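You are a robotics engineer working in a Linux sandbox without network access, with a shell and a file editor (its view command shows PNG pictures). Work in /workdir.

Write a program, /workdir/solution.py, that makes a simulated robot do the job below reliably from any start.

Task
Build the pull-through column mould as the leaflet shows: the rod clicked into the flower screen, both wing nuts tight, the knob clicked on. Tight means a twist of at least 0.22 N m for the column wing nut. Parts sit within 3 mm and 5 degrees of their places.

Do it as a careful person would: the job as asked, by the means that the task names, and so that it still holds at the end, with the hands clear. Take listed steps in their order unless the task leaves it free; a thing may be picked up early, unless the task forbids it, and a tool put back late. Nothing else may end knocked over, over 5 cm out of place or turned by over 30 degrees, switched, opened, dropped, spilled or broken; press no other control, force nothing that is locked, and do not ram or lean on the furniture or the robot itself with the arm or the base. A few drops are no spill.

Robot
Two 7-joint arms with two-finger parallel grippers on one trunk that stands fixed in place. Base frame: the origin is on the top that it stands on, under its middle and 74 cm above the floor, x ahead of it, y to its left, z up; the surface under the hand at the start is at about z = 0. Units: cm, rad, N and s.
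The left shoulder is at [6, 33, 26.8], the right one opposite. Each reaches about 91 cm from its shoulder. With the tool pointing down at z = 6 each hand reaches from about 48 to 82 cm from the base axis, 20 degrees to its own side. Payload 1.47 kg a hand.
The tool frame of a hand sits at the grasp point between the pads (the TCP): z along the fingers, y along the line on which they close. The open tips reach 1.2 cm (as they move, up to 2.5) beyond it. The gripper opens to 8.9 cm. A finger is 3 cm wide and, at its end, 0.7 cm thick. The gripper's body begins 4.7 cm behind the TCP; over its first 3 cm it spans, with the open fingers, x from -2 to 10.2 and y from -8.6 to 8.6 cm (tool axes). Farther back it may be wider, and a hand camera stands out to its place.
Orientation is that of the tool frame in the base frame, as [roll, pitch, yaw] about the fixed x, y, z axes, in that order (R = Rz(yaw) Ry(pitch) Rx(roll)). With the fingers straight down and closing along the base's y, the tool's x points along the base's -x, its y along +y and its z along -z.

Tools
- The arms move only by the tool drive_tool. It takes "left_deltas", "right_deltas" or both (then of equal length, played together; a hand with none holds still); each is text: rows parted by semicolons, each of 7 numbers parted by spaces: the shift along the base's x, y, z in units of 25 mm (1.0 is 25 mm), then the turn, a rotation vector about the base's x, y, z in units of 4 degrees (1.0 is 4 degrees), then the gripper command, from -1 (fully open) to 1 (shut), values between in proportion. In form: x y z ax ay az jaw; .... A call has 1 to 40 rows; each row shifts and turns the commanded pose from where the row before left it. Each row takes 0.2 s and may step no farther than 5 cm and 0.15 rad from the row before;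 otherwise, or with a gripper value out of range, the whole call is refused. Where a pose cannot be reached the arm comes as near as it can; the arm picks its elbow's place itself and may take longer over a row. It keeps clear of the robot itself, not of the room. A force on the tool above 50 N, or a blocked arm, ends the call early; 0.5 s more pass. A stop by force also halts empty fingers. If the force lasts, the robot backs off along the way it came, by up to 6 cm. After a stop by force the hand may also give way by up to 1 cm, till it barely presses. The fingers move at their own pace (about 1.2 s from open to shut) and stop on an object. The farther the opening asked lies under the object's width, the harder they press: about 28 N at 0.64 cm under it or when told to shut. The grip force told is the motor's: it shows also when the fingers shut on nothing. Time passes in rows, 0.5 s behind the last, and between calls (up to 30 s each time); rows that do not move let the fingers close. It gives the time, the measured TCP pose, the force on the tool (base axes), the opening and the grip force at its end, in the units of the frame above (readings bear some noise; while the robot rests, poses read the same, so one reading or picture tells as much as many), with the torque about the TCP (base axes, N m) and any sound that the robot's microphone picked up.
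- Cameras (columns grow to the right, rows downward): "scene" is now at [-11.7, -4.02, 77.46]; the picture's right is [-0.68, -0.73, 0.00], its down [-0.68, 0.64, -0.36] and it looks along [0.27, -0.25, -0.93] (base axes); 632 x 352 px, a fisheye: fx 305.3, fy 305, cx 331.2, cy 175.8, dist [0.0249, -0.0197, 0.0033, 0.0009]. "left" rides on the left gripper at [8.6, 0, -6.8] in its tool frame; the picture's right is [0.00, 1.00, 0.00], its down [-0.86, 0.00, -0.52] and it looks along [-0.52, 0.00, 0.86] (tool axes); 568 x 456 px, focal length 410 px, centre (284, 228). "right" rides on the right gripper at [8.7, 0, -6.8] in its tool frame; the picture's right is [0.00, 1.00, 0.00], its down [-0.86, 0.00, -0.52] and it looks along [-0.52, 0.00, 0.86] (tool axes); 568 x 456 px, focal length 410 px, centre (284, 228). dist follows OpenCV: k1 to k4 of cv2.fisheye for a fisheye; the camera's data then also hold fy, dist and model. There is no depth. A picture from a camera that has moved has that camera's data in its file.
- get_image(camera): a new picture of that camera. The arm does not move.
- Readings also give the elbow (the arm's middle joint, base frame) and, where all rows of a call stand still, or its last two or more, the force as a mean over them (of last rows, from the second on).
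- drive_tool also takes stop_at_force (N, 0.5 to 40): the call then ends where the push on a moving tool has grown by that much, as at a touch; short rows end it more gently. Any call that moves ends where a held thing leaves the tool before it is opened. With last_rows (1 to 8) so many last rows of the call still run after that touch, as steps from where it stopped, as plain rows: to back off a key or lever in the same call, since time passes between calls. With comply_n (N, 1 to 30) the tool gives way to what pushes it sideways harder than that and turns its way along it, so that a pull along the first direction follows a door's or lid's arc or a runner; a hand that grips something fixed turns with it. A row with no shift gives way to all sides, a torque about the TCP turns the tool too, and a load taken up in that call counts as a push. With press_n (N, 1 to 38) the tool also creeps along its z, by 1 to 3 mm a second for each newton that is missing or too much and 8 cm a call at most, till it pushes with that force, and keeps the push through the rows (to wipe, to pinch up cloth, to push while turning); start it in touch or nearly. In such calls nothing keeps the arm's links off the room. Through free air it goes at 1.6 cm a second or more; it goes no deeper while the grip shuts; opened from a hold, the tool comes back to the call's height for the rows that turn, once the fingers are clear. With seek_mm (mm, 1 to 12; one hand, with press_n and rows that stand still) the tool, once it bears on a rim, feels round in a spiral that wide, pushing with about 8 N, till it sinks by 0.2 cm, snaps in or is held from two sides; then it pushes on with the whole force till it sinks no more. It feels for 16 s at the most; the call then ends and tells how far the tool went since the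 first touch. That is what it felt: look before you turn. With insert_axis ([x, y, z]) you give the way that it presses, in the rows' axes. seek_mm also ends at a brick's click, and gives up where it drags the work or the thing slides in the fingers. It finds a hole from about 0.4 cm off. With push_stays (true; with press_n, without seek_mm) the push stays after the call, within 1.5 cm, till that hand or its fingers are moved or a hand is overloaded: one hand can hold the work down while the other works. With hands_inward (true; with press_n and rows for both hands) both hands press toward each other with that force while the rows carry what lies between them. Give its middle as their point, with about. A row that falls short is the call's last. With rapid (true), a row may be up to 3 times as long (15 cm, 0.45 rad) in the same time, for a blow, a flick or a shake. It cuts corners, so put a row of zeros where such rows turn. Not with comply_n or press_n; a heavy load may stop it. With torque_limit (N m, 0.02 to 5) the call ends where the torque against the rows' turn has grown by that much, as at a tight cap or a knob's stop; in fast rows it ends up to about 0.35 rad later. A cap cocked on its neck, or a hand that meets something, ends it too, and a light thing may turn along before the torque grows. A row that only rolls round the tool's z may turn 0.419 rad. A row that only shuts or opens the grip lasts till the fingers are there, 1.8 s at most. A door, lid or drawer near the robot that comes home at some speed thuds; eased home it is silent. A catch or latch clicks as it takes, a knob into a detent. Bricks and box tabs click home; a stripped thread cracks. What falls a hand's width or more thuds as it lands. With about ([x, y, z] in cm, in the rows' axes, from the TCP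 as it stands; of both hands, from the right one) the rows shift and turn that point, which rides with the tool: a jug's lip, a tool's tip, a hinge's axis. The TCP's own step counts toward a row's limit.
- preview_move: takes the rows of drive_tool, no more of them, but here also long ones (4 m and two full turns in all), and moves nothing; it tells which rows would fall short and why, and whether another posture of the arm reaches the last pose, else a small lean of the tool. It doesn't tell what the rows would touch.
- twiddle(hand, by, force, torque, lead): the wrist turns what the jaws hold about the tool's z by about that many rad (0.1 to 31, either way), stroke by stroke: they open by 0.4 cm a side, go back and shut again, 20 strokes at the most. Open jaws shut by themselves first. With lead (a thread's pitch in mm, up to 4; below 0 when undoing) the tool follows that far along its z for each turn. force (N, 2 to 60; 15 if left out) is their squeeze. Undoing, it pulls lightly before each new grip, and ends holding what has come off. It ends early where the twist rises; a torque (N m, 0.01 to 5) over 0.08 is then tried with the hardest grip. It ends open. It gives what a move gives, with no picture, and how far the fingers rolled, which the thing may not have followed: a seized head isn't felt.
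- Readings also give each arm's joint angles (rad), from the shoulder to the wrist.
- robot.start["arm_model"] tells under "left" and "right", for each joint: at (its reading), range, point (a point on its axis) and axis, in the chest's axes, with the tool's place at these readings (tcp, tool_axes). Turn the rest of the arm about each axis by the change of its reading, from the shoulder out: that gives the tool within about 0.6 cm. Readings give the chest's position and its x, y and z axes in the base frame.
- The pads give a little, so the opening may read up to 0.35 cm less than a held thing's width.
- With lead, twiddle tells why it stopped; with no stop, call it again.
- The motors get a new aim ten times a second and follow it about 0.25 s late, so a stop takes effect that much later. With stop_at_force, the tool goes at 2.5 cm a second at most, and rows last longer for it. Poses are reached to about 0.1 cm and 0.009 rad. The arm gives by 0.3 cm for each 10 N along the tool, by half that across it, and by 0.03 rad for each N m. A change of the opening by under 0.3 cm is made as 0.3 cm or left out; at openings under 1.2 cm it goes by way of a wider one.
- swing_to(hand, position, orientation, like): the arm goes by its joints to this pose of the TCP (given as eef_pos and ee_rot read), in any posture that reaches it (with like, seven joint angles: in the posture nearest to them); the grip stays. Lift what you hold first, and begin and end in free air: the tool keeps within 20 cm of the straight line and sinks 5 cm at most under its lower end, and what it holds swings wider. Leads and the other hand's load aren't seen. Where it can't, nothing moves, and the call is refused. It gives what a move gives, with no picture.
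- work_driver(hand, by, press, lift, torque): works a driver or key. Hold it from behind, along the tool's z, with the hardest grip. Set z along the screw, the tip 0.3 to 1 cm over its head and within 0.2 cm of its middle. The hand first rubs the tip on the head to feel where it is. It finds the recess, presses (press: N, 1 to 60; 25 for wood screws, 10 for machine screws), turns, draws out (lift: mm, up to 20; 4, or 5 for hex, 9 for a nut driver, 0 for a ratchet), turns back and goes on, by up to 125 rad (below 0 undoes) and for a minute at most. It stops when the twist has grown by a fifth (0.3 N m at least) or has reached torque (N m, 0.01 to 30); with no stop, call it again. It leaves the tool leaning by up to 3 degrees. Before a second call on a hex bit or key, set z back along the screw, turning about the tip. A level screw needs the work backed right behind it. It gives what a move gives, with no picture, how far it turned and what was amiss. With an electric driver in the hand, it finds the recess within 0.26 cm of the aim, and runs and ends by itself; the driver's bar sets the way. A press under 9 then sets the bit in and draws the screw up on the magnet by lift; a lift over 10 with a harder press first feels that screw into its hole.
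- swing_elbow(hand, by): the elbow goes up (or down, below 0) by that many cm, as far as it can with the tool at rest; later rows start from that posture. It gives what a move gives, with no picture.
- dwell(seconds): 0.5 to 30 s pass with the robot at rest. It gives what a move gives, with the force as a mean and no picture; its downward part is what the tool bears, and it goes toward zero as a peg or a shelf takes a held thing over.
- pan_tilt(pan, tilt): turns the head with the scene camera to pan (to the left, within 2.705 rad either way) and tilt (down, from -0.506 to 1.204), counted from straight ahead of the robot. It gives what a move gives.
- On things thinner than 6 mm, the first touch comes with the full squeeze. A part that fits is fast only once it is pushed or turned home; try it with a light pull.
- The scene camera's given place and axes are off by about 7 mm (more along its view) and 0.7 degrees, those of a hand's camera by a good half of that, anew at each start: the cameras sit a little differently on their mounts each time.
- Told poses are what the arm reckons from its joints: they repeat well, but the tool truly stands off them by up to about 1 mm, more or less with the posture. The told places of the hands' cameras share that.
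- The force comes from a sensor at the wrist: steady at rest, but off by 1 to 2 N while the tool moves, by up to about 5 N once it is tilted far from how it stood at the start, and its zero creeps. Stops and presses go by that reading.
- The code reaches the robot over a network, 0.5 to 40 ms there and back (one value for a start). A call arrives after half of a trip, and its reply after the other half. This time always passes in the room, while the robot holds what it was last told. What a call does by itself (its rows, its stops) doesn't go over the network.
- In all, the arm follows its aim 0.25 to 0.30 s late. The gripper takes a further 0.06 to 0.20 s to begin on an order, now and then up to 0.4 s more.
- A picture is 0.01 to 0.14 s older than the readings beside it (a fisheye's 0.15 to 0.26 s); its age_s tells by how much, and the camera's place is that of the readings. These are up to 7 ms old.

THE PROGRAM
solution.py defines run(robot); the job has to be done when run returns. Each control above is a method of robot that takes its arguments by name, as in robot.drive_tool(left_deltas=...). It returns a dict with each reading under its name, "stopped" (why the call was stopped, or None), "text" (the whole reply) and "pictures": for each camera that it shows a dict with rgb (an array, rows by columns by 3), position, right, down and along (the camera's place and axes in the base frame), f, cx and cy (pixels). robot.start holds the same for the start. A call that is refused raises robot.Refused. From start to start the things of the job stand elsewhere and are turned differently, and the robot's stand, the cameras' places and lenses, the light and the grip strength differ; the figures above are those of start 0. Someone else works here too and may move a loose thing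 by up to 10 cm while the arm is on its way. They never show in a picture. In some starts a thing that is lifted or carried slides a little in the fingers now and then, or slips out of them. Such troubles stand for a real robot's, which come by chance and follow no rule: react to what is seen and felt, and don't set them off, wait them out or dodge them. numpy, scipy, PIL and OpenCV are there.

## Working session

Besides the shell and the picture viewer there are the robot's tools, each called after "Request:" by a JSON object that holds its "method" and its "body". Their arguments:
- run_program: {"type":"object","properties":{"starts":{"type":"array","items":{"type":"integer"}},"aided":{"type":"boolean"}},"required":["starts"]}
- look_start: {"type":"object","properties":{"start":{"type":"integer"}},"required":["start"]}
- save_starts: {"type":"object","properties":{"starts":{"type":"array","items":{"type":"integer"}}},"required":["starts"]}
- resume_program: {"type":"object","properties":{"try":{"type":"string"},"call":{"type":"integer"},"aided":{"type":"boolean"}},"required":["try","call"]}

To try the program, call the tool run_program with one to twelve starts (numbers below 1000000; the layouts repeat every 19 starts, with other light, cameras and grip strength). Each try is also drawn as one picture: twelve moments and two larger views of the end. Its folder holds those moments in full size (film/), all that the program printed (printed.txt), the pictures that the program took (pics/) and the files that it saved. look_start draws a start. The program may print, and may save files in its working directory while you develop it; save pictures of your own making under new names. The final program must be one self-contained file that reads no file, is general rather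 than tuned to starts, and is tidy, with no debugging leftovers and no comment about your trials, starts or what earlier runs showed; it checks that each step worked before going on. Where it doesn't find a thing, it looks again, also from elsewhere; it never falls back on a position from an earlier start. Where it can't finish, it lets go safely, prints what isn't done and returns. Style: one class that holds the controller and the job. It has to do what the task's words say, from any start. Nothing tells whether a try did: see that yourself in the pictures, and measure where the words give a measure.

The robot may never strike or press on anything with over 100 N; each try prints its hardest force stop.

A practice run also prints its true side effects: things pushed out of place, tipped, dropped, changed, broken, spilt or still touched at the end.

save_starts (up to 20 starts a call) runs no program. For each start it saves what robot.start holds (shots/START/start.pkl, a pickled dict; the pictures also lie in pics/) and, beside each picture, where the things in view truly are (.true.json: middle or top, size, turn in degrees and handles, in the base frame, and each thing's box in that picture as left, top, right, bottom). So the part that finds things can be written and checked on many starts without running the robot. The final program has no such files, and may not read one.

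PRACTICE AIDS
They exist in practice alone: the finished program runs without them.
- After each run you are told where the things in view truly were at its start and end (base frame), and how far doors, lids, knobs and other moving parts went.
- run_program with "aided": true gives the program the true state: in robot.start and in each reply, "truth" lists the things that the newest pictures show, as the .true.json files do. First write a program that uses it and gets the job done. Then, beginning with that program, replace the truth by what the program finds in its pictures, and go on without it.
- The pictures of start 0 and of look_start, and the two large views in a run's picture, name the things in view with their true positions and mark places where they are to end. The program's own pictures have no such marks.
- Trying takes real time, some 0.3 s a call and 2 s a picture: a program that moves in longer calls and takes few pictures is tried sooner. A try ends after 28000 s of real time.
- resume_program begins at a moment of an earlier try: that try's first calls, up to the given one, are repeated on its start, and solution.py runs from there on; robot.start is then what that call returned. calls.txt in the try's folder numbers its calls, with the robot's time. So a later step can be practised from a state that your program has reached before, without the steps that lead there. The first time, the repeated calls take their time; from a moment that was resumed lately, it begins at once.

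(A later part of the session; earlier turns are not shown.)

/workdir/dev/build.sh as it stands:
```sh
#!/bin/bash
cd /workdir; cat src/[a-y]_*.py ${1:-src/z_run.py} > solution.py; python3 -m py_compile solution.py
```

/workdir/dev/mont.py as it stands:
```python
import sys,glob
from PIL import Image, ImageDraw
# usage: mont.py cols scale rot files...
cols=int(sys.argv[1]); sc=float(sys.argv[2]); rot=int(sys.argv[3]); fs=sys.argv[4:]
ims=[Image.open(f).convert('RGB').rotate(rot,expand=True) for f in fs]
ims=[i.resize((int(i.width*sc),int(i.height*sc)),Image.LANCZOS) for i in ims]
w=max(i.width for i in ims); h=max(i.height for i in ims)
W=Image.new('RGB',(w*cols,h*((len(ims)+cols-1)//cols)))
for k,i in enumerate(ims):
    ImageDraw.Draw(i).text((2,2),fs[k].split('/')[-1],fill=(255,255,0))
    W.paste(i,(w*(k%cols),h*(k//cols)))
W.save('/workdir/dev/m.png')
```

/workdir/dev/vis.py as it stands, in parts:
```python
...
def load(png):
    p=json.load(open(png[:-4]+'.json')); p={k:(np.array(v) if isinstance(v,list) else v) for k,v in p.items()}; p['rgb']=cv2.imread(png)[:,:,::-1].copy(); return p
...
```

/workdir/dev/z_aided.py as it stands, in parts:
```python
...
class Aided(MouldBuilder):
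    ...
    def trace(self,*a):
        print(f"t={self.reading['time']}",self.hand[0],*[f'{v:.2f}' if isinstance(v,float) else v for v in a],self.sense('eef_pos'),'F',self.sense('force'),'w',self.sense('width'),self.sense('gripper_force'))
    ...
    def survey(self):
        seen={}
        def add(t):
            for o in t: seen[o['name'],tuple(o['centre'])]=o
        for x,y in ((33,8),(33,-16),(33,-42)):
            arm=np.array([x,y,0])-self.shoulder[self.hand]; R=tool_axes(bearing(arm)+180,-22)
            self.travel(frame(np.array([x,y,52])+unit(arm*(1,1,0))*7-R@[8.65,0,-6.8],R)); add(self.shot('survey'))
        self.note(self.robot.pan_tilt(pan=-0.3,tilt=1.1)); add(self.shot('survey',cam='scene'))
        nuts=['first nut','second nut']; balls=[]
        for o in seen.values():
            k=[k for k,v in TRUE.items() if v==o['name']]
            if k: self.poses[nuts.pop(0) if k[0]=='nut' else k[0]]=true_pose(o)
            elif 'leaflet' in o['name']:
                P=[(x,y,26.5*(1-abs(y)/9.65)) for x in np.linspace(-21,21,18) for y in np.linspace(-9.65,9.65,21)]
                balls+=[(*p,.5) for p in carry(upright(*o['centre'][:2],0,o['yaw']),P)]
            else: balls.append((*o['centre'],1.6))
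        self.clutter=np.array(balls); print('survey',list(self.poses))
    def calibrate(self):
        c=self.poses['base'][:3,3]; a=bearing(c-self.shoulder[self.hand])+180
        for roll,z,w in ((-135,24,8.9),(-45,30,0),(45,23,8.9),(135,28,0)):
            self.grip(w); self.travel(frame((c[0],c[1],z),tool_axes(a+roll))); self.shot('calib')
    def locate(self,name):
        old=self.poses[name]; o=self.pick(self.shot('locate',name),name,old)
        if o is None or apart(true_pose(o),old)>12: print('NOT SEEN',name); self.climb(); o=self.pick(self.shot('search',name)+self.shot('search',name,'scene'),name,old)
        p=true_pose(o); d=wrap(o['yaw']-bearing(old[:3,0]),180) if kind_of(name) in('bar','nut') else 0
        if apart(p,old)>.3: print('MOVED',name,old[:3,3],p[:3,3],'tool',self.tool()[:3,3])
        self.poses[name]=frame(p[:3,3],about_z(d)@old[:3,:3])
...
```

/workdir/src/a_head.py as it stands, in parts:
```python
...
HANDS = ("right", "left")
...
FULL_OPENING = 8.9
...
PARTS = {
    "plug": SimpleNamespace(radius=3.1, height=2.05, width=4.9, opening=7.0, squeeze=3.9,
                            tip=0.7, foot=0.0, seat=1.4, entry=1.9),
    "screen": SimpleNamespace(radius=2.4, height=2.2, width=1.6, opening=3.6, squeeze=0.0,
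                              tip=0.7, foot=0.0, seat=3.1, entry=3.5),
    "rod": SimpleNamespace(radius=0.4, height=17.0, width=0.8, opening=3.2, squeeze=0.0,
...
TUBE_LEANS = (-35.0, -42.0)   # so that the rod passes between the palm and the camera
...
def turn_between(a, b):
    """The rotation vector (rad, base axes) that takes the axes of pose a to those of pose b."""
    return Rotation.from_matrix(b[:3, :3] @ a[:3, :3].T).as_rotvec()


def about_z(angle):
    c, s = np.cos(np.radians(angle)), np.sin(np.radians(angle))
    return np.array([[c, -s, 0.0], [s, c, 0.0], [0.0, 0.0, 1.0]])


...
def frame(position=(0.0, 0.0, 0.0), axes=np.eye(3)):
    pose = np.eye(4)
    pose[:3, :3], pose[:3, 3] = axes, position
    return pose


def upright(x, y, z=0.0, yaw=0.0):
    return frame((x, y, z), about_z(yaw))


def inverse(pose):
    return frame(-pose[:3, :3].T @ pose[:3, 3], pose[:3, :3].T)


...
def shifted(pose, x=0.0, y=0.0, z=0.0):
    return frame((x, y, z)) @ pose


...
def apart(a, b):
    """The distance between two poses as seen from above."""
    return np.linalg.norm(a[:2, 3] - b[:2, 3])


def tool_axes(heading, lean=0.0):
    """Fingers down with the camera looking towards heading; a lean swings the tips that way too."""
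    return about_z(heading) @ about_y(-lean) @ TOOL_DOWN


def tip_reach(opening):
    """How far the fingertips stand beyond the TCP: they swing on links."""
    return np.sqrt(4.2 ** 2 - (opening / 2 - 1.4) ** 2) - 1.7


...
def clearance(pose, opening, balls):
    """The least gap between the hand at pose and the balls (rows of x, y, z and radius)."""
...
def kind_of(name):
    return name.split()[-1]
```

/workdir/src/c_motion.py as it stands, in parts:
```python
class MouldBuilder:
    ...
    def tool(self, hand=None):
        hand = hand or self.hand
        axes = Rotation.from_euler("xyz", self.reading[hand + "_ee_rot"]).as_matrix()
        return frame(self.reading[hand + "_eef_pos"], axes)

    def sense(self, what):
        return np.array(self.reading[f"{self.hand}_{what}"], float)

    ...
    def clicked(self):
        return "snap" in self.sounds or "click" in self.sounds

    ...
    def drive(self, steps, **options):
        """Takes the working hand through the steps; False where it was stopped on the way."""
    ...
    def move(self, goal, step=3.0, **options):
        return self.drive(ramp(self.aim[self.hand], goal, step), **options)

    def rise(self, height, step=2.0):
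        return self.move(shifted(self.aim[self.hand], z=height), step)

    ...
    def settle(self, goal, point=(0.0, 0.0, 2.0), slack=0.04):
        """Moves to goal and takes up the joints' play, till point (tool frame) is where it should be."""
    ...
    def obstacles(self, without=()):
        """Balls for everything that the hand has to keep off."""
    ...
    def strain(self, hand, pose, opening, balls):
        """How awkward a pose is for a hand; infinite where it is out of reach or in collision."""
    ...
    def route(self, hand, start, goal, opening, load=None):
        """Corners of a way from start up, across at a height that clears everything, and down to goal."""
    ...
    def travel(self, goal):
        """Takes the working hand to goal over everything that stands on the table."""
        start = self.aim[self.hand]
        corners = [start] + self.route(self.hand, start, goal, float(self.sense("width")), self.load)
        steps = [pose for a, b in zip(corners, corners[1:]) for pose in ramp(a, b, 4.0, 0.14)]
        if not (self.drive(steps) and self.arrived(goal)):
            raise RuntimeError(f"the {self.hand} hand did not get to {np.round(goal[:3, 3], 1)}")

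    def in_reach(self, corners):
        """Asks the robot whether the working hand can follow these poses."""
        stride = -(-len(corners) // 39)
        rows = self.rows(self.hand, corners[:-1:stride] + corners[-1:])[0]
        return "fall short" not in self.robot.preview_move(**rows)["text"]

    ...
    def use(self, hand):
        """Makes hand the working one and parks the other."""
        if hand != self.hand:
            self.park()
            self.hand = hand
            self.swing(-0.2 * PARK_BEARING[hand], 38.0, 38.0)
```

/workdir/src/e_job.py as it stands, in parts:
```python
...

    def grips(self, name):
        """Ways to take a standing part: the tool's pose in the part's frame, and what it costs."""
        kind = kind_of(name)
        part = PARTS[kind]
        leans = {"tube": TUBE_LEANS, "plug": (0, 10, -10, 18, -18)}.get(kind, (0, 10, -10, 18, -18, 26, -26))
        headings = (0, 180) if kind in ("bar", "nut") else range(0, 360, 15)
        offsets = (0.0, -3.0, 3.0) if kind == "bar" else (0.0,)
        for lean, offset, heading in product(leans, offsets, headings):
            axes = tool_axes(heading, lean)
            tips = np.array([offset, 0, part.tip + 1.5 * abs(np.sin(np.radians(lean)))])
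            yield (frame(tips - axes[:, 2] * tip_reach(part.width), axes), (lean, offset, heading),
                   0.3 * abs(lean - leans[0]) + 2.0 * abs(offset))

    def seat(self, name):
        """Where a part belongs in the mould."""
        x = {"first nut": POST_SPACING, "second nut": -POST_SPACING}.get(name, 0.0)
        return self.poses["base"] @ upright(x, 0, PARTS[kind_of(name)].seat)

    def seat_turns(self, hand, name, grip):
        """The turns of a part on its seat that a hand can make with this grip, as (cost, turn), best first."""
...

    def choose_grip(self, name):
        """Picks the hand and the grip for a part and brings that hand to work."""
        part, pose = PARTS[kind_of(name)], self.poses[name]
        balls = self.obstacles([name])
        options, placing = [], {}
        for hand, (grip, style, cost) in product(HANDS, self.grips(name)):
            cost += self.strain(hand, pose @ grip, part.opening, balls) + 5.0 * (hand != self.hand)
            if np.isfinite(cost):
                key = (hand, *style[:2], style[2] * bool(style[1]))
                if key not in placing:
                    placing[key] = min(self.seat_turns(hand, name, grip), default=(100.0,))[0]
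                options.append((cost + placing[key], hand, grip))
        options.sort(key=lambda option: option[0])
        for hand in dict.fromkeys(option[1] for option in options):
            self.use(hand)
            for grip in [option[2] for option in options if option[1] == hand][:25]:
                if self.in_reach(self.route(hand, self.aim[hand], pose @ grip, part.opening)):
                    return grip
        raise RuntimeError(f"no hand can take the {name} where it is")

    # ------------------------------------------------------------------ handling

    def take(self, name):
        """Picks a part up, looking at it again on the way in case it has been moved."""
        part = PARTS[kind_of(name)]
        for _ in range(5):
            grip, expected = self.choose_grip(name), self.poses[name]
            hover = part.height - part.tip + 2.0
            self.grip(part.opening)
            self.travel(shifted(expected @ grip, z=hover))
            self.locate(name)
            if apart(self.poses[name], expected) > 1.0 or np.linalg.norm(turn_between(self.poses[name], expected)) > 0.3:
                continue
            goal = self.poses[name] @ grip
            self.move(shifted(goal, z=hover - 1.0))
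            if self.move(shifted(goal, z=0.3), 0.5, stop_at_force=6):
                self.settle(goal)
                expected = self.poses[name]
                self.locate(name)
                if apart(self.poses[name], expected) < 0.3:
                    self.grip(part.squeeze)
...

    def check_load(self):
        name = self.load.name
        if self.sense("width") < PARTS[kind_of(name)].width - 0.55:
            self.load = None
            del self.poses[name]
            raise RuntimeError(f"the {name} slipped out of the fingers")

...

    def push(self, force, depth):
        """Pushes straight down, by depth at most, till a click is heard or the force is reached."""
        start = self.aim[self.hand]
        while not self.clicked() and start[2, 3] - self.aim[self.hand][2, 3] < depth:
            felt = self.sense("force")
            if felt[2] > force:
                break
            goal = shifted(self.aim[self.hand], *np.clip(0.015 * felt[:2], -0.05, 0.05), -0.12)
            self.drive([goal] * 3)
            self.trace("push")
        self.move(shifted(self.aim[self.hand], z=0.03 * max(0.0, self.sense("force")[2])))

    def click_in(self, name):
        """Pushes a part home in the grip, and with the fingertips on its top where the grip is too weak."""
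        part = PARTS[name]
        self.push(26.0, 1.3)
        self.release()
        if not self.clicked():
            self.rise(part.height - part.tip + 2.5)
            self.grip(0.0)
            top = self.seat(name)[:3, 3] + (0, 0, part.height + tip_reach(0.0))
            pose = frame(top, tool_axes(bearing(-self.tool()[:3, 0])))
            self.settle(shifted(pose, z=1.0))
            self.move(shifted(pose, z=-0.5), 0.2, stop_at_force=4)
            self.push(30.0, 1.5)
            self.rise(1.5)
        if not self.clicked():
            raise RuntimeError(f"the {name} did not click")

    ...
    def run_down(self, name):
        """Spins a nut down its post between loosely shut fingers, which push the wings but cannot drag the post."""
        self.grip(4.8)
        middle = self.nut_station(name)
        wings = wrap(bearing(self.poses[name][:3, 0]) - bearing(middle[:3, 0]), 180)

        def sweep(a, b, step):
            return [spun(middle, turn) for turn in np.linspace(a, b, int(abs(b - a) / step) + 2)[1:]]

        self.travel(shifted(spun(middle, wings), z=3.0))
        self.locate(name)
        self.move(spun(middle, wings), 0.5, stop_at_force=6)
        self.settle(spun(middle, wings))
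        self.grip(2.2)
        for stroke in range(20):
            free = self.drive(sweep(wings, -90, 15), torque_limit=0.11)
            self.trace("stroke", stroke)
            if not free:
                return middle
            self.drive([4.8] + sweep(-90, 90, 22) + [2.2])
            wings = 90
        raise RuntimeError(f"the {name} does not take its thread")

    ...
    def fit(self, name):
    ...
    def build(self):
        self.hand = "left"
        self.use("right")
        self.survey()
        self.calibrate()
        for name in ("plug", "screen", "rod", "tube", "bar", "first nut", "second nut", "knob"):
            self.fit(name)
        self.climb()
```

```bash
cd /workdir && python3 - <<'E'
import pickle,numpy as np
np.set_printoptions(precision=2,suppress=True)
log,steps=pickle.load(open('runs/016_start0/log.pkl','rb'))
for s in steps:
    if 125<s['t']<156: print(s['t'],s['hand'],s['tool'][:3,3],s['aim'][:3,3],s['w'],s['F'],(s['stopped'] or '')[:30])
E
grep -n "" runs/016_start0/calls.txt | sed -n '120,140p' | cut -c1-220; sed -n '196,212p' runs/016_start0/calls.txt | cut -c1-160
```

```text
125.8 left [38.24 -3.41 16.48] [38.22 -3.4  16.5 ] 0.76 [0.1, 0.1, 0.1] 
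127.4 left [38.18 -3.4  21.  ] [38.22 -3.4  21.  ] 0.76 [0.6, 0.4, -0.2] 
129.5 left [ 38.62 -21.33  22.82] [ 38.66 -21.31  22.8 ] 0.76 [0.3, 0.5, -0.6] 
130.2 left [ 38.65 -21.3   22.65] [ 38.63 -21.33  22.72] 0.76 [0.7, 0.5, -0.5] 
131.2 left [ 38.66 -21.28  22.17] [ 38.63 -21.33  22.22] 0.76 [0.8, 0.2, 0.0] 
131.9 left [ 38.67 -21.32  21.77] [ 38.67 -21.36  21.77] 0.76 [0.5, 0.6, -0.4] 
132.7 left [ 38.66 -21.4   21.73] [ 38.65 -21.4   21.77] 0.76 [0.3, 0.1, -0.5] 
135.8 left [ 38.66 -21.42  19.92] [ 38.67 -21.36  19.37] 0.76 [0.2, 0.1, 1.0] stopped in row 12 (left hand):
136.9 left [ 38.67 -21.43  19.91] [ 38.66 -21.42  19.8 ] 0.76 [0.5, 0.1, 2.6] 
138.1 left [ 38.67 -21.44  19.91] [ 38.67 -21.42  19.68] 0.76 [-0.1, 0.2, 3.9] 
139.2 left [ 38.68 -21.46  19.9 ] [ 38.67 -21.42  19.56] 0.76 [0.0, 0.4, 5.2] 
140.3 left [ 38.7  -21.43  19.9 ] [ 38.67 -21.41  19.44] 0.76 [-0.3, 0.3, 6.3] 
141.4 left [ 38.71 -21.47  19.89] [ 38.67 -21.41  19.32] 0.76 [0.0, 0.8, 8.4] 
142.6 left [ 38.69 -21.47  19.88] [ 38.67 -21.4   19.2 ] 0.76 [0.3, 0.8, 9.4] 
143.7 left [ 38.67 -21.48  19.88] [ 38.67 -21.39  19.08] 0.76 [0.3, 1.1, 10.5] 
144.9 left [ 38.69 -21.52  19.88] [ 38.67 -21.37  18.96] 0.76 [0.3, 1.3, 11.4] 
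146.0 left [ 38.72 -21.52  19.88] [ 38.67 -21.35  18.84] 0.76 [0.0, 1.1, 12.4] 
147.1 left [ 38.74 -21.54  19.85] [ 38.67 -21.33  18.72] 0.76 [0.2, 0.8, 13.7] 
148.3 left [ 38.75 -21.58  19.77] [ 38.67 -21.32  18.6 ] 0.76 [-0.5, 1.8, 14.6] 
149.0 left [ 38.72 -21.54  19.77] [ 38.67 -21.32  19.04] 0.76 [0.2, 0.5, 9.8] 
150.6 left [ 38.71 -21.54  19.78] [ 38.67 -21.32  19.04] 2.16 [0.3, 0.4, -0.2] 
151.7 left [ 38.6  -21.31  24.63] [ 38.67 -21.32  24.64] 2.16 [0.2, 0.4, -0.2] 
153.3 left [ 38.64 -21.3   24.61] [ 38.67 -21.32  24.64] 7.64 [0.4, 0.2, -0.3] 
120:120 157.0 s drive_tool
121:121 157.0 s get_image
122:122 157.8 s drive_tool
123:123 160.1 s drive_tool
124:124 160.8 s drive_tool
125:125 161.6 s drive_tool
126:126 161.6 s get_image
127:127 163.7 s drive_tool
128:128 165.2 s drive_tool
129:129 165.2 s get_image
130:130 165.3 s preview_move
131:131 169.8 s drive_tool
132:132 169.8 s get_image
133:133 170.5 s drive_tool
134:134 178.3 s drive_tool
135:135 178.3 s get_image
136:136 179.0 s drive_tool
137:137 182.4 s drive_tool
138:138 183.3 s drive_tool
139:139 184.4 s drive_tool
140:140 184.5 s get_image
```

```bash
cd /workdir && python3 dev/mont.py 3 1.0 180 runs/016_start0/pics/{007,009,012,199,203,210}_right.png
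```

```text
(no output)
```

View /workdir/dev/m.png

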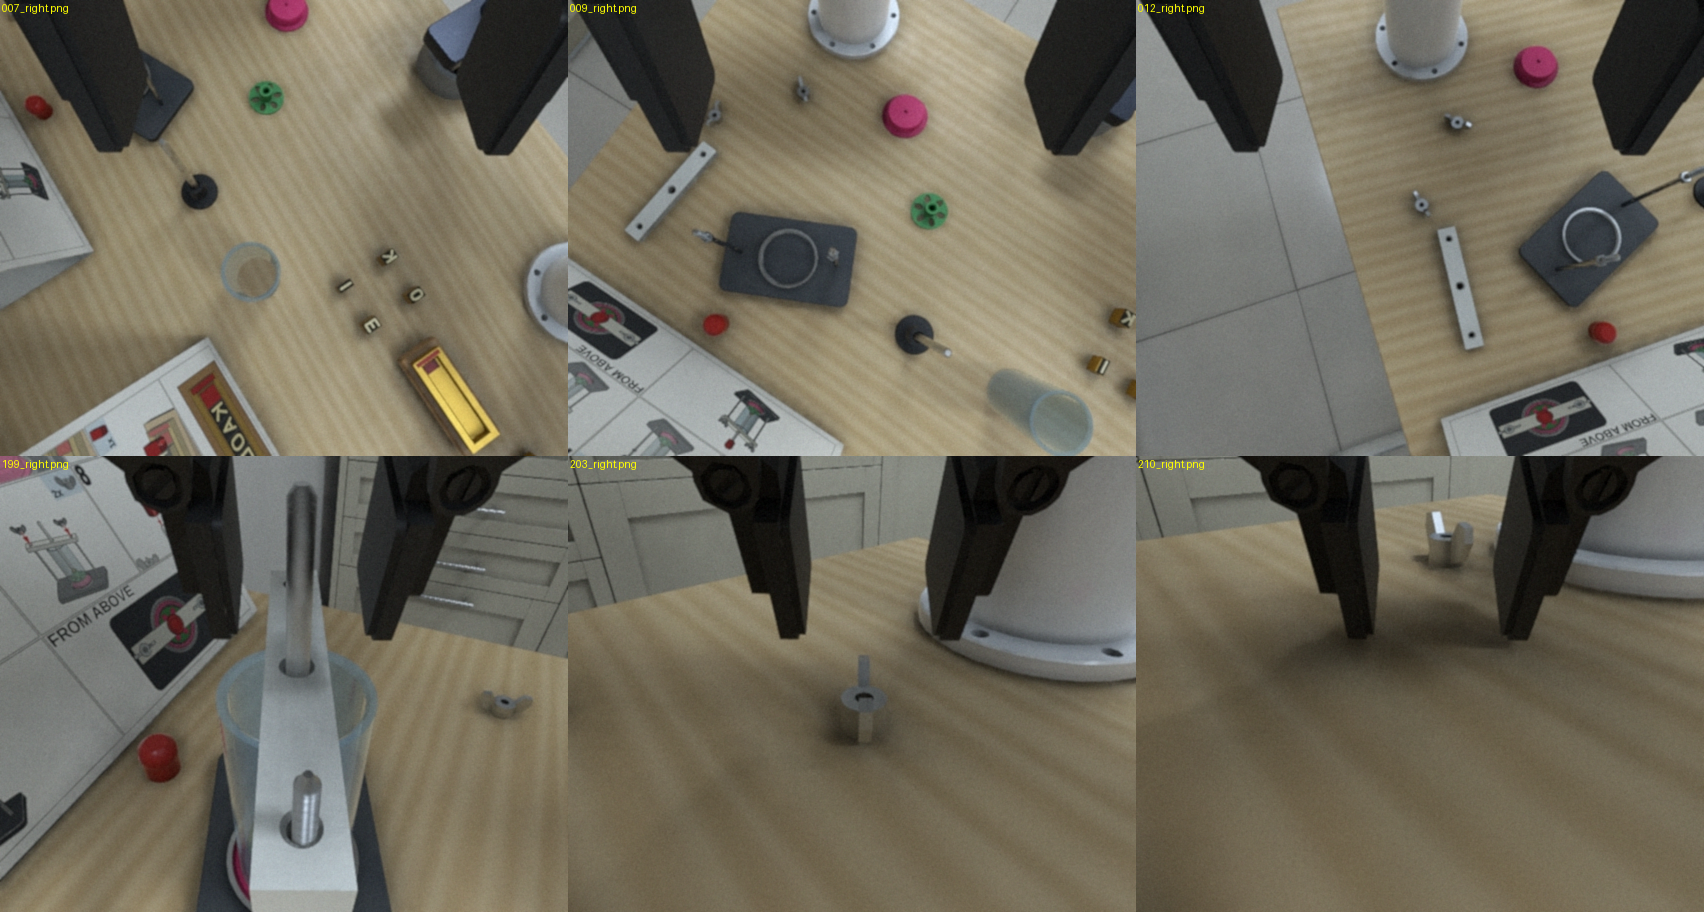

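```bash
cd /workdir && python3 - <<'E'
import re
s=open('src/e_job.py').read()
a=s.index('    def grips(self, name):'); b=s.index('    def seat(self, name):')
s=s[:a]+'''    def grips(self, name, rough):
        """Ways to take a standing part; a rough grip only serves to move it to a better place."""
        kind = kind_of(name)
        part = PARTS[kind]
        leans = {"tube": TUBE_LEANS, "plug": (0, 10, -10, 18, -18)}.get(kind, (0, 10, -10, 18, -18, 26, -26))
        headings = (0, 180) if kind == "bar" or (kind == "nut" and not rough) else range(0, 360, 15)
        offsets = (0.0, -3.0, 3.0) if kind == "bar" else (0.0,)
        opening = part.opening + 2.0 * (rough and kind == "nut")
        if rough:
            leans, offsets = (0, 15, 30, 45, -15, -30), (0.0, -3.0, 3.0, -6.5, 6.5) if kind == "bar" else (0.0, 0.8)
        for lean, offset, heading in product(leans, offsets, headings):
            axes = tool_axes(heading, lean)
            tips = about_z(heading) @ (-offset, 0, part.tip + 1.5 * abs(np.sin(np.radians(lean))))
            yield SimpleNamespace(pose=frame(tips - axes[:, 2] * tip_reach(part.width), axes), opening=opening,
                                  style=(lean, offset), rough=rough, cost=0.3 * abs(lean - leans[0]) + 2 * abs(offset))

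'''+s[b:]
a=s.index('    def choose_grip(self, name):'); b=s.index('    def check_load(self):')
s=s[:a]+'''    def choose_grip(self, name):
        """Picks the hand and the grip for a part and brings that hand to work."""
        pose, balls = self.poses[name], self.obstacles([name])
        for rough in (False, True):
            options, placing = [], {}
            for hand, grip in product(HANDS, self.grips(name, rough)):
                cost = grip.cost + self.strain(hand, pose @ grip.pose, grip.opening, balls) + 5.0 * (hand != self.hand)
                if np.isfinite(cost) and not rough:
                    if (hand, grip.style) not in placing:
                        placing[hand, grip.style] = min(self.seat_turns(hand, name, grip.pose), default=(np.inf,))[0]
                    cost += placing[hand, grip.style]
                if np.isfinite(cost):
                    options.append((cost, hand, grip))
            options.sort(key=lambda option: option[0])
            for hand in dict.fromkeys(option[1] for option in options):
                self.use(hand)
                for grip in [option[2] for option in options if option[1] == hand][:25]:
                    if self.in_reach(self.route(hand, self.aim[hand], pose @ grip.pose, grip.opening)):
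                        self.trace("grip", name, grip.style, rough)
                        return grip
        raise RuntimeError(f"no hand can take the {name} where it is")

    # ------------------------------------------------------------------ handling

    def take(self, name):
        """Picks a part up, looking at it again on the way in case it has been moved."""
        part = PARTS[kind_of(name)]
        for _ in range(6):
            grip, expected = self.choose_grip(name), self.poses[name]
            hover = part.height - part.tip + 2.0
            self.grip(grip.opening)
            self.travel(shifted(expected @ grip.pose, z=hover))
            self.locate(name)
            if apart(self.poses[name], expected) > 1.0 or np.linalg.norm(turn_between(self.poses[name], expected)) > 0.3:
                continue
            goal = self.poses[name] @ grip.pose
            self.move(shifted(goal, z=hover - 1.0))
            if self.move(shifted(goal, z=0.3), 0.5, stop_at_force=6):
                self.settle(goal)
                expected = self.poses[name]
                self.locate(name)
                if apart(self.poses[name], expected) < 0.3:
                    self.grip(part.squeeze)
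                    if -0.45 < self.sense("width") - part.width < 0.45 + grip.opening - part.opening:
                        self.load = SimpleNamespace(name=name, pose=inverse(self.tool()) @ self.poses[name])
                        self.load.pose[1, 3] = 0.0
                        self.rise(4.5, 1.0)
                        if not grip.rough:
                            return
                        self.set_aside()
                        continue
                    self.grip(grip.opening)
            self.move(shifted(goal, z=hover))
        raise RuntimeError(f"could not get hold of the {name}")

    def set_aside(self):
        """Stands the load on a free patch of the table, where both hands can get at it."""
        name, hand = self.load.name, self.hand
        part = PARTS[kind_of(name)]
        balls, opening = self.obstacles(), min(FULL_OPENING, self.sense("width") + 2.0)
        options = []
        for x, y in product(range(24, 50, 3), range(-39, 10, 3)):
            room = np.min(np.linalg.norm(balls[:, :2] - (x, y), axis=1) - balls[:, 3])
            options.append((0.05 * apart(upright(x, y), self.poses[name]) + 0.05 * abs(y) - min(room, 10.0), x, y))
        for _, x, y in sorted(options)[:12]:
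            places = [upright(x, y, 0.0, turn) for turn in range(0, 360, 30)]
            place = min(places, key=lambda p: self.strain(hand, p @ inverse(self.load.pose), opening, balls))
            goal = place @ inverse(self.load.pose)
            if np.isfinite(self.strain(hand, goal, opening, balls)) and self.in_reach(
                    self.route(hand, self.aim[hand], goal, opening, self.load)):
                self.travel(shifted(goal, z=2.0))
                self.move(shifted(goal, z=-0.3), 0.2, stop_at_force=4)
                self.grip(opening)
                self.load, self.poses[name] = None, place
                self.rise(part.height - part.tip + 2.0)
                self.locate(name)
                return
        raise RuntimeError(f"there is no room to put the {name} down")

'''+s[b:]
a=s.index('    def push(self, force, depth):'); b=s.index('    def click_in(self, name):')
s=s[:a]+'''    def push(self, force):
        """Pushes straight down till a click is heard, the force is reached or the part slides in the fingers."""
        floor = self.tool()[2, 3] - 0.6
        for _ in range(16):
            felt = self.sense("force")
            if self.clicked() or felt[2] > force or self.tool()[2, 3] < floor:
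                break
            self.drive([shifted(self.aim[self.hand], *np.clip(0.015 * felt[:2], -0.05, 0.05), -0.25)] * 3)
            self.trace("push")
        aim = self.aim[self.hand]
        self.move(shifted(aim, z=self.tool()[2, 3] - aim[2, 3]))

'''+s[b:]
s=s.replace('self.push(26.0, 1.3)','self.push(26.0)').replace('self.push(30.0, 1.5)','self.push(30.0)')
s=s.replace('''"second nut", "knob"):
            self.fit(name)''','''"second nut", "knob"):
            if name not in self.fitted:
                self.fit(name)''')
open('src/e_job.py','w').write(s)
z=open('dev/z_aided.py').read()
z=z.replace("self.clutter=np.array(balls); print('survey',list(self.poses))","""self.clutter=np.array(balls); print('survey',list(self.poses))
        if apart(self.poses['second nut'],self.seat('first nut'))<1: self.poses['first nut'],self.poses['second nut']=self.poses['second nut'],self.poses['first nut']
        self.fitted=[n for n in self.poses if kind_of(n) in PARTS and apart(self.poses[n],self.seat(n))<1]""")
z=z.replace("    def calibrate(self):\n","    def calibrate(self):\n        if self.fitted: return\n")
open('dev/z_aided.py','w').write(z)
E
dev/build.sh dev/z_aided.py; sed -n '196,204p' runs/016_start0/calls.txt; wc -l runs/016_start0/calls.txt; grep -n "228\." runs/016_start0/calls.txt
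```

```text
180 runs/016_start0/calls.txt
168:168 228.3 s drive_tool
169:169 228.4 s get_image
170:170 228.4 s preview_move
```

Request:
{"method": "resume_program", "body": {"try": "016_start0", "call": 168, "aided": true}}

```text
start 0: the program ran to its end; ended at 675 s after 305 calls; force stops 0; side effects: none; picture: runs/017_start0/film.png
truly, at the start (base frame, cm): column mould base middle [38.9, -21.6, 8.5], turned -66.0 degrees; silicone end plug middle [14.7, -19.4, 1.0], turned 129.0 degrees; flower screen middle [24.1, -10.0, 1.1], turned 160.0 degrees; mould tube middle [38.2, 9.7, 6.0], turned -138.0 degrees; guide bar middle [39.7, -39.1, 0.6], turned -5.0 degrees; pull rod middle [38.5, -3.7, 9.0], turned -62.0 degrees; pull knob middle [50.2, -24.6, 1.4], turned -151.0 degrees; column wing nut middle [19.4, -32.5, 1.0], turned -132.0 degrees; rod rest middle [38.5, -3.7, 1.8], turned -62.0 degrees; letter i block middle [29.8, 16.5, 1.2], turned -90.0 degrees; column mould leaflet middle [63.2, -25.2, 13.3], turned -90.0 degrees; letter k block middle [23.3, 16.5, 1.2], turned 90.0 degrees; letter e block middle [29.8, 22.0, 1.2], turned -90.0 degrees; letter o block middle [23.3, 22.0, 1.2], turned -90.0 degrees
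truly, at the end (base frame, cm): column mould base middle [38.9, -21.6, 8.5], turned -66.0 degrees; silicone end plug middle [38.9, -21.6, 2.4], turned 174.0 degrees; flower screen middle [38.9, -21.7, 4.2], turned -171.0 degrees; mould tube middle [38.9, -21.6, 7.8], turned -80.0 degrees; guide bar middle [38.9, -21.6, 14.4], turned 113.0 degrees; pull rod middle [38.9, -21.7, 12.3], turned -82.0 degrees; pull knob middle [50.2, -24.6, 1.4], turned -151.0 degrees; column wing nut middle [36.5, -16.2, 16.0], turned -171.0 degrees; column mould leaflet middle [63.4, -25.2, 13.3], turned -90.0 degrees; rod rest middle [38.5, -3.7, 1.8], turned -62.0 degrees; blender stand base middle [36.8, 94.8, 1.5], turned -90.0 degrees
4.5 r stroke 0 [ 36.39 -16.1   18.26] F [ 0.2  0.7 -0.6] w 2.24 0.6
t=502.0 r stroke 1 [ 36.41 -16.1   18.25] F [-1.2  0.5  0.5] w 2.24 0.4
t=509.3 r stroke 2 [ 36.39 -16.09  18.27] F [-0.2  1.  -1.2] w 2.28 1.0
t=516.7 r stroke 3 [ 36.43 -16.14  18.27] F [-0.5  0.6 -1.1] w 2.2 0.7
t=524.2 r stroke 4 [ 36.44 -16.13  18.25] F [-1.   0.4 -0.3] w 2.24 1.2
t=532.1 r stroke 5 [ 36.47 -16.16  18.25] F [-0.7  0.  -0.3] w 2.28 0.2
t=539.3 r stroke 6 [ 36.41 -16.12  18.24] F [-0.8  0.7 -0.4] w 2.24 0.9
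t=546.6 r stroke 7 [ 36.46 -16.17  18.24] F [-0.5 -0.2 -0.2] w 2.24 0.7
t=554.9 r stroke 8 [ 36.46 -16.16  18.24] F [-0.5  0.4 -0.3] w 2.28 0.5
t=562.0 r stroke 9 [ 36.47 -16.16  18.28] F [-0.1  0.1 -0.2] w 2.2 0.8
t=569.4 r stroke 10 [ 36.42 -16.13  18.23] F [-2.3  1.  -0.5] w 2.24 1.0
t=576.7 r stroke 11 [ 36.41 -16.11  18.27] F [-1.1  0.8 -0.4] w 2.28 0.5
t=583.1 r stroke 12 [ 36.53 -16.09  18.24] F [-0.9  0.2 -0.5] w 2.16 0.1
t=597.9 r tighten 6.00 0.01 [ 36.51 -16.15  17.88] F [-0.3  0.  -0.5] w 1.6 27.9
t=600.5 r tighten 12.00 -0.02 [ 36.52 -16.15  17.88] F [-0.5  0.4 -0.4] w 1.55 28.2
t=603.1 r tighten 18.00 0.04 [ 36.52 -16.15  17.88] F [-0.8  0.  -0.2] w 1.55 27.6
t=605.7 r tighten 24.00 0.08 [ 36.52 -16.15  17.87] F [-0.7  0.2 -0.4] w 1.55 27.8
t=608.3 r tighten 30.00 0.09 [ 36.51 -16.16  17.87] F [-0.5 -0.1 -0.2] w 1.55 27.6
t=610.9 r tighten 36.00 0.18 [ 36.51 -16.16  17.87] F [-0.5 -0.1 -0.4] w 1.55 27.7
t=613.5 r tighten 42.00 0.22 [ 36.51 -16.16  17.87] F [-1.6  0.1  2.4] w 1.6 28.3
t=618.0 r tighten 48.00 0.25 [ 36.5  -16.15  17.87] F [-2.4 -1.3  4.5] w 1.6 28.3
t=622.4 r tighten 52.62 0.34 [ 36.51 -16.15  17.87] F [-4.3 -1.   7. ] w 1.6 28.2
t=626.9 r tighten 54.62 0.34 [ 36.5  -16.15  17.87] F [-2.3 -1.7  6.3] w 1.6 27.5
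t=631.4 r tighten 56.62 0.34 [ 36.5  -16.16  17.87] F [0.  0.2 4.5] w 1.6 28.0
t=634.4 r grip knob (0, 0.0) False [ 36.37 -16.2   20.81] F [-0.6  0.3 -0.6] w 4.76 0.1
t=642.6 r grip knob (0, 0.0) False [ 50.16 -24.58   7.28] F [-0.6  0.2 -0.7] w 4.48 0.1
t=649.2 r grip knob (0, 0.0) False [ 50.05 -24.61   7.21] F [-0.8  0.2 -0.7] w 4.48 0.1
t=655.6 r grip knob (0, 0.0) False [ 50.17 -24.63   7.32] F [-0.8  0.  -0.6] w 4.48 0.1
t=662.1 r grip knob (0, 0.0) False [ 50.14 -24.64   7.34] F [-0.6  0.  -0.3] w 4.48 0.1
t=668.5 r grip knob (0, 0.0) False [ 50.15 -24.71   7.27] F [-0.7  0.1 -0.6] w 4.48 0.1
FAIL RuntimeError('could not get hold of the knob') None

done ['plug', 'screen', 'tube', 'bar', 'rod', 'first nut', 'second nut'] 677
```

```bash
cd /workdir && cat runs/017_start0/printed.txt | head -45; python3 - <<'E'
import pickle,numpy as np
np.set_printoptions(precision=2,suppress=True)
log,steps=pickle.load(open('runs/017_start0/log.pkl','rb'))
for s in steps[-10:]:
    print(s['t'],s['hand'],s['tool'][:3,3],s['w'],s['g'],s['F'],(s['stopped'] or '')[:30])
print([o for o in log[-1]['truth'] if 'knob' in o['name']])
print([(i,l['tag'],l['name']) for i,l in enumerate(log)])
E
ls runs/017_start0/pics/*.png | wc -l
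```

```text
survey ['base', 'plug', 'screen', 'tube', 'bar', 'rod', 'knob', 'first nut', 'rest', 'second nut']
t=241.8 r grip first nut (26, 0.0) False [ 34.49 -42.47  42.48] F [-0.2  0.4 -0.2] w 8.83 0.1
MOVED first nut [ 19.4 -32.5   0. ] [ 19.  -32.8   0. ] tool [ 20.07 -31.71   6.85]
MOVED first nut [ 19.  -32.8   0. ] [ 13.7 -37.6   0. ] tool [ 19.7  -32.     3.12]
t=253.7 r grip first nut (30, 0.8) True [ 19.7  -32.03   6.89] F [-0.4  1.8  0. ] w 3.6 0.0
t=280.0 r grip first nut (0, 0.0) False [25.43  1.44  6.91] F [-0.4  1.8  0.4] w 5.6 0.0
t=314.2 r gap first nut 0.06 [ 41.46 -27.12  18.33] F [-0.2 -0.2  0.4] w 1.6 27.4
t=324.8 r stroke 0 [ 41.31 -27.06  18.28] F [-0.1  1.  -0.1] w 2.2 0.0
t=332.3 r stroke 1 [ 41.3  -27.07  18.31] F [ 1.1  0.9 -0.5] w 2.24 0.5
t=339.6 r stroke 2 [ 41.34 -27.12  18.31] F [ 0.2  1.4 -0.4] w 2.16 0.4
t=346.6 r stroke 3 [ 41.3  -27.08  18.29] F [ 0.3  1.7 -0.2] w 2.2 0.3
t=354.5 r stroke 4 [ 41.34 -27.05  18.24] F [ 0.7  1.2 -0.3] w 2.2 0.9
t=361.6 r stroke 5 [ 41.31 -27.09  18.25] F [ 0.4  1.5 -0.2] w 2.24 0.7
t=368.6 r stroke 6 [ 41.32 -27.09  18.26] F [ 0.4  0.2 -0.3] w 2.24 0.3
t=375.9 r stroke 7 [ 41.33 -27.13  18.25] F [-0.1  0.7 -0.2] w 2.16 0.3
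t=383.4 r stroke 8 [ 41.32 -27.06  18.3 ] F [ 0.5  0.3 -0.4] w 2.16 0.8
t=390.6 r stroke 9 [ 41.3  -27.07  18.23] F [ 0.5  1.6 -0.5] w 2.2 0.5
t=397.9 r stroke 10 [ 41.3  -27.07  18.28] F [ 0.   0.8 -0.6] w 2.2 0.1
t=405.4 r stroke 11 [ 41.3  -27.08  18.29] F [ 0.1  1.3 -0.4] w 2.24 1.0
t=412.2 r stroke 12 [ 41.26 -27.05  18.21] F [-0.5  0.2 -0.3] w 2.56 0.2
t=426.9 r tighten 6.00 0.03 [ 41.36 -27.1   17.91] F [-0.7 -0.1  0.1] w 1.6 28.0
t=429.5 r tighten 12.00 0.06 [ 41.35 -27.09  17.91] F [-0.6  0.3  0. ] w 1.55 27.6
t=432.1 r tighten 18.00 0.07 [ 41.35 -27.08  17.91] F [-0.7  0.5 -0.1] w 1.55 27.9
t=434.7 r tighten 24.00 0.10 [ 41.36 -27.09  17.91] F [ 0.  -0.2 -0.2] w 1.55 27.7
t=437.3 r tighten 30.00 0.14 [ 41.37 -27.09  17.91] F [-0.2  0.2 -0.1] w 1.55 28.0
t=439.9 r tighten 36.00 0.20 [ 41.37 -27.09  17.91] F [-2.1 -0.6  2.9] w 1.55 28.4
t=444.4 r tighten 42.00 0.27 [ 41.38 -27.1   17.91] F [-2.5 -0.3  5.1] w 1.6 28.2
t=449.0 r tighten 45.42 0.32 [ 41.38 -27.09  17.9 ] F [-1.4 -1.7  5.9] w 1.6 28.1
t=453.5 r tighten 47.42 0.24 [ 41.38 -27.09  17.9 ] F [-1.4 -2.1  5.3] w 1.6 27.6
t=458.0 r tighten 52.33 0.34 [ 41.38 -27.1   17.9 ] F [-1.6 -1.1  5.3] w 1.6 28.0
t=461.0 r grip second nut (0, 0.0) False [ 41.27 -27.11  20.84] F [-0.8  0.  -0.4] w 4.76 0.0
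t=483.5 r gap second nut 0.04 [ 36.47 -16.2   18.35] F [-0.6  0.  -0.2] w 1.6 28.0
t=494.5 r stroke 0 [ 36.39 -16.1   18.26] F [ 0.2  0.7 -0.6] w 2.24 0.6
t=502.0 r stroke 1 [ 36.41 -16.1   18.25] F [-1.2  0.5  0.5] w 2.24 0.4
t=509.3 r stroke 2 [ 36.39 -16.09  18.27] F [-0.2  1.  -1.2] w 2.28 1.0
t=516.7 r stroke 3 [ 36.43 -16.14  18.27] F [-0.5  0.6 -1.1] w 2.2 0.7
t=524.2 r stroke 4 [ 36.44 -16.13  18.25] F [-1.   0.4 -0.3] w 2.24 1.2
t=532.1 r stroke 5 [ 36.47 -16.16  18.25] F [-0.7  0.  -0.3] w 2.28 0.2
t=539.3 r stroke 6 [ 36.41 -16.12  18.24] F [-0.8  0.7 -0.4] w 2.24 0.9
t=546.6 r stroke 7 [ 36.46 -16.17  18.24] F [-0.5 -0.2 -0.2] w 2.24 0.7
t=554.9 r stroke 8 [ 36.46 -16.16  18.24] F [-0.5  0.4 -0.3] w 2.28 0.5
t=562.0 r stroke 9 [ 36.47 -16.16  18.28] F [-0.1  0.1 -0.2] w 2.2 0.8
t=569.4 r stroke 10 [ 36.42 -16.13  18.23] F [-2.3  1.  -0.5] w 2.24 1.0
t=576.7 r stroke 11 [ 36.41 -16.11  18.27] F [-1.1  0.8 -0.4] w 2.28 0.5
t=583.1 r stroke 12 [ 36.53 -16.09  18.24] F [-0.9  0.2 -0.5] w 2.16 0.1
662.9 right [ 50.12 -24.57   7.34] 4.48 0.1 [-0.8, 0.2, -0.5] 
665.3 right [ 50.14 -24.58   7.33] 4.48 0.0 [-0.8, 0.3, -0.1] 
666.0 right [ 50.14 -24.61   6.35] 4.48 0.1 [-0.8, 0.3, -0.5] 
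667.8 right [ 50.16 -24.53   4.63] 4.48 0.2 [-4.4, 0.5, 2.2] stopped in row 6 (right hand):
668.5 right [ 50.15 -24.71   7.27] 4.48 0.1 [-0.7, 0.1, -0.6] 
669.4 right [ 50.18 -24.7    7.27] 4.48 0.1 [-0.9, 0.3, -0.7] 
671.7 right [ 50.16 -24.64   7.26] 4.48 0.0 [-0.9, 0.1, -0.9] 
672.6 right [ 50.23 -24.67   6.3 ] 4.48 0.0 [-0.6, 0.3, -0.5] 
674.5 right [ 50.22 -24.65   4.47] 4.48 0.0 [-0.6, 0.6, -0.7] stopped in row 7 (right hand):
675.2 right [ 50.16 -24.61   7.26] 4.48 0.1 [-0.6, 0.3, -0.6] 
[{'name': 'pull knob', 'centre': [50.2, -24.6, 1.4], 'size': [2.7, 2.7, 2.8], 'yaw': -151.0, 'tilt': 0, 'foot_top_z': [0.0, 2.8]}]
[(0, 'survey', None), (1, 'survey', None), (2, 'survey', None), (3, 'survey', None), (4, 'locate', 'first nut'), (5, 'locate', 'first nut'), (6, 'locate', 'first nut'), (7, 'locate', 'first nut'), (8, 'locate', 'first nut'), (9, 'locate', 'first nut'), (10, 'locate', 'first nut'), (11, 'held', 'first nut'), (12, 'held', 'first nut'), (13, 'held', 'first nut'), (14, 'locate', 'first nut'), (15, 'locate', 'first nut'), (16, 'locate', 'first nut'), (17, 'locate', 'second nut'), (18, 'locate', 'second nut'), (19, 'held', 'second nut'), (20, 'held', 'second nut'), (21, 'held', 'second nut'), (22, 'locate', 'second nut'), (23, 'locate', 'second nut'), (24, 'locate', 'second nut'), (25, 'locate', 'knob'), (26, 'locate', 'knob'), (27, 'locate', 'knob'), (28, 'locate', 'knob'), (29, 'locate', 'knob'), (30, 'locate', 'knob')]
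31
```

View /workdir/runs/017_start0/film.png

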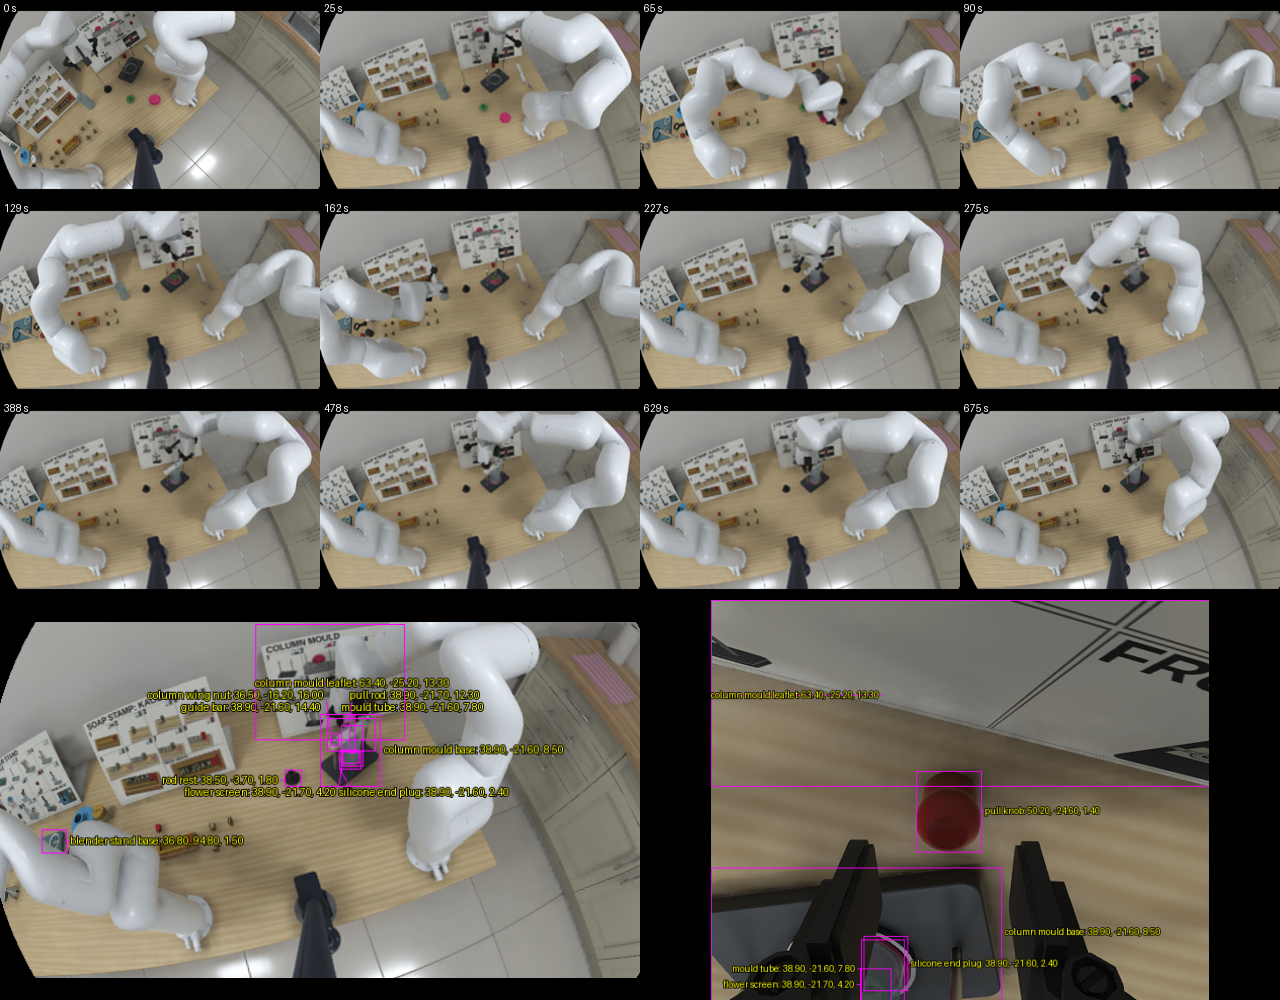

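```bash
cd /workdir && python3 - <<'E'
z=open('dev/z_aided.py').read()
z=z.replace("P=[(x,y,26.5*(1-abs(y)/9.65)) for x in np.linspace(-21,21,18) for y in np.linspace(-9.65,9.65,21)]","P=[(x,y,20.6*(1-abs(y)/7.5)) for x in np.linspace(-19.5,19.5,18) for y in np.linspace(-7.5,7.5,19)]+[(x,0,24) for x in np.linspace(-19.5,19.5,18)]").replace("balls+=[(*p,.5)","balls+=[(*p,2.2)")
open('dev/z_aided.py','w').write(z)
s=open('src/e_job.py').read()
s=s.replace('''                    if self.in_reach(self.route(hand, self.aim[hand], pose @ grip.pose, grip.opening)):
''','''                    way = self.route(hand, self.aim[hand], pose @ grip.pose, grip.opening)
                    if min(clearance(corner, grip.opening, balls) for corner in way[-8:]) > 0.2 and self.in_reach(way):
''')
s=s.replace('            self.trace("stroke", stroke)\n','').replace('''            if not free:
                return middle''','''            if not free:
                self.trace("strokes", stroke)
                return middle''')
open('src/e_job.py','w').write(s)
E
dev/build.sh dev/z_aided.py; grep -n " 63[0-9]\." runs/017_start0/calls.txt; ls runs/017_start0/pics/*.png | tail -32 | tr '\n' ' '
```

```text
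426:426 630.4 s drive_tool
427:427 631.4 s drive_tool
428:428 632.1 s drive_tool
429:429 633.4 s drive_tool
430:430 634.4 s drive_tool
431:431 634.4 s get_image
432:432 634.6 s preview_move
433:433 635.8 s drive_tool
434:434 639.4 s drive_tool
435:435 639.4 s get_image
runs/017_start0/pics/204_right.png runs/017_start0/pics/206_right.png runs/017_start0/pics/209_right.png runs/017_start0/pics/211_scene.png runs/017_start0/pics/215_right.png runs/017_start0/pics/219_right.png runs/017_start0/pics/226_right.png runs/017_start0/pics/230_right.png runs/017_start0/pics/239_right.png runs/017_start0/pics/243_right.png runs/017_start0/pics/252_right.png runs/017_start0/pics/255_right.png runs/017_start0/pics/259_right.png runs/017_start0/pics/262_right.png runs/017_start0/pics/273_right.png runs/017_start0/pics/311_right.png runs/017_start0/pics/363_right.png runs/017_start0/pics/367_right.png runs/017_start0/pics/371_right.png runs/017_start0/pics/374_right.png runs/017_start0/pics/377_right.png runs/017_start0/pics/381_right.png runs/017_start0/pics/389_right.png runs/017_start0/pics/425_right.png runs/017_start0/pics/480_right.png runs/017_start0/pics/484_right.png runs/017_start0/pics/491_right.png runs/017_start0/pics/498_right.png runs/017_start0/pics/505_right.png runs/017_start0/pics/513_right.png runs/017_start0/pics/520_right.png 
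```

Request:
{"method": "resume_program", "body": {"try": "017_start0", "call": 430, "aided": true}}

```text
start 0: the program ran to its end; ended at 692 s after 53 calls; force stops 0; side effects: none; picture: runs/018_start0/film.png
truly, at the start (base frame, cm): column mould base middle [38.9, -21.6, 8.5], turned -66.0 degrees; silicone end plug middle [14.7, -19.4, 1.0], turned 129.0 degrees; flower screen middle [24.1, -10.0, 1.1], turned 160.0 degrees; mould tube middle [38.2, 9.7, 6.0], turned -138.0 degrees; guide bar middle [39.7, -39.1, 0.6], turned -5.0 degrees; pull rod middle [38.5, -3.7, 9.0], turned -62.0 degrees; pull knob middle [50.2, -24.6, 1.4], turned -151.0 degrees; column wing nut middle [19.4, -32.5, 1.0], turned -132.0 degrees; rod rest middle [38.5, -3.7, 1.8], turned -62.0 degrees; letter i block middle [29.8, 16.5, 1.2], turned -90.0 degrees; column mould leaflet middle [63.2, -25.2, 13.3], turned -90.0 degrees; letter k block middle [23.3, 16.5, 1.2], turned 90.0 degrees; letter e block middle [29.8, 22.0, 1.2], turned -90.0 degrees; letter o block middle [23.3, 22.0, 1.2], turned -90.0 degrees
truly, at the end (base frame, cm): column mould base middle [38.9, -21.6, 8.5], turned -66.0 degrees; silicone end plug middle [38.9, -21.6, 2.4], turned 174.0 degrees; flower screen middle [38.9, -21.7, 4.2], turned -171.0 degrees; mould tube middle [38.9, -21.6, 7.8], turned -80.0 degrees; guide bar middle [38.9, -21.6, 14.4], turned 113.0 degrees; pull rod middle [38.9, -21.7, 12.3], turned -82.0 degrees; pull knob middle [50.2, -24.6, 1.4], turned -151.0 degrees; column wing nut middle [36.5, -16.2, 16.0], turned -171.0 degrees; column mould leaflet middle [63.6, -25.2, 13.3], turned -90.0 degrees; rod rest middle [38.5, -3.7,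 1.8], turned -62.0 degrees; holder arm middle [35.3, 73.3, 0.7], turned -180.0 degrees; blender stand base middle [36.8, 94.8, 1.5], turned -90.0 degrees
survey ['base', 'plug', 'tube', 'bar', 'knob', 'first nut', 'second nut', 'rest', 'screen', 'rod']
t=646.8 r grip knob (0, 0.0) False [ 34.43 -42.48  42.42] F [-0.5  0.6 -0.8] w 8.88 0.1
t=657.1 r grip knob (0, 0.0) False [ 50.11 -24.65   7.23] F [-0.7  0.4 -0.7] w 4.56 0.1
t=663.6 r grip knob (0, 0.0) False [ 50.2  -24.58   7.4 ] F [-0.2 -0.1 -0.4] w 4.56 0.1
t=670.6 r grip knob (0, 0.0) False [ 50.06 -24.61   7.18] F [-1.1  0.5 -1. ] w 4.56 0.1
t=677.6 r grip knob (0, 0.0) False [ 50.17 -24.64   7.23] F [-0.9  0.1 -0.6] w 4.56 0.1
t=684.6 r grip knob (0, 0.0) False [ 50.21 -24.69   7.31] F [-0.6  0.5 -0.4] w 4.56 0.1
FAIL RuntimeError('could not get hold of the knob') None

done ['plug', 'tube', 'bar', 'first nut', 'second nut', 'screen', 'rod'] 59
```

```bash
cd /workdir && python3 dev/mont.py 4 0.8 180 runs/017_start0/pics/{226,230,243,252,255,259,262,273,311,363,425,484}_right.png
```

```text
(no output)
```

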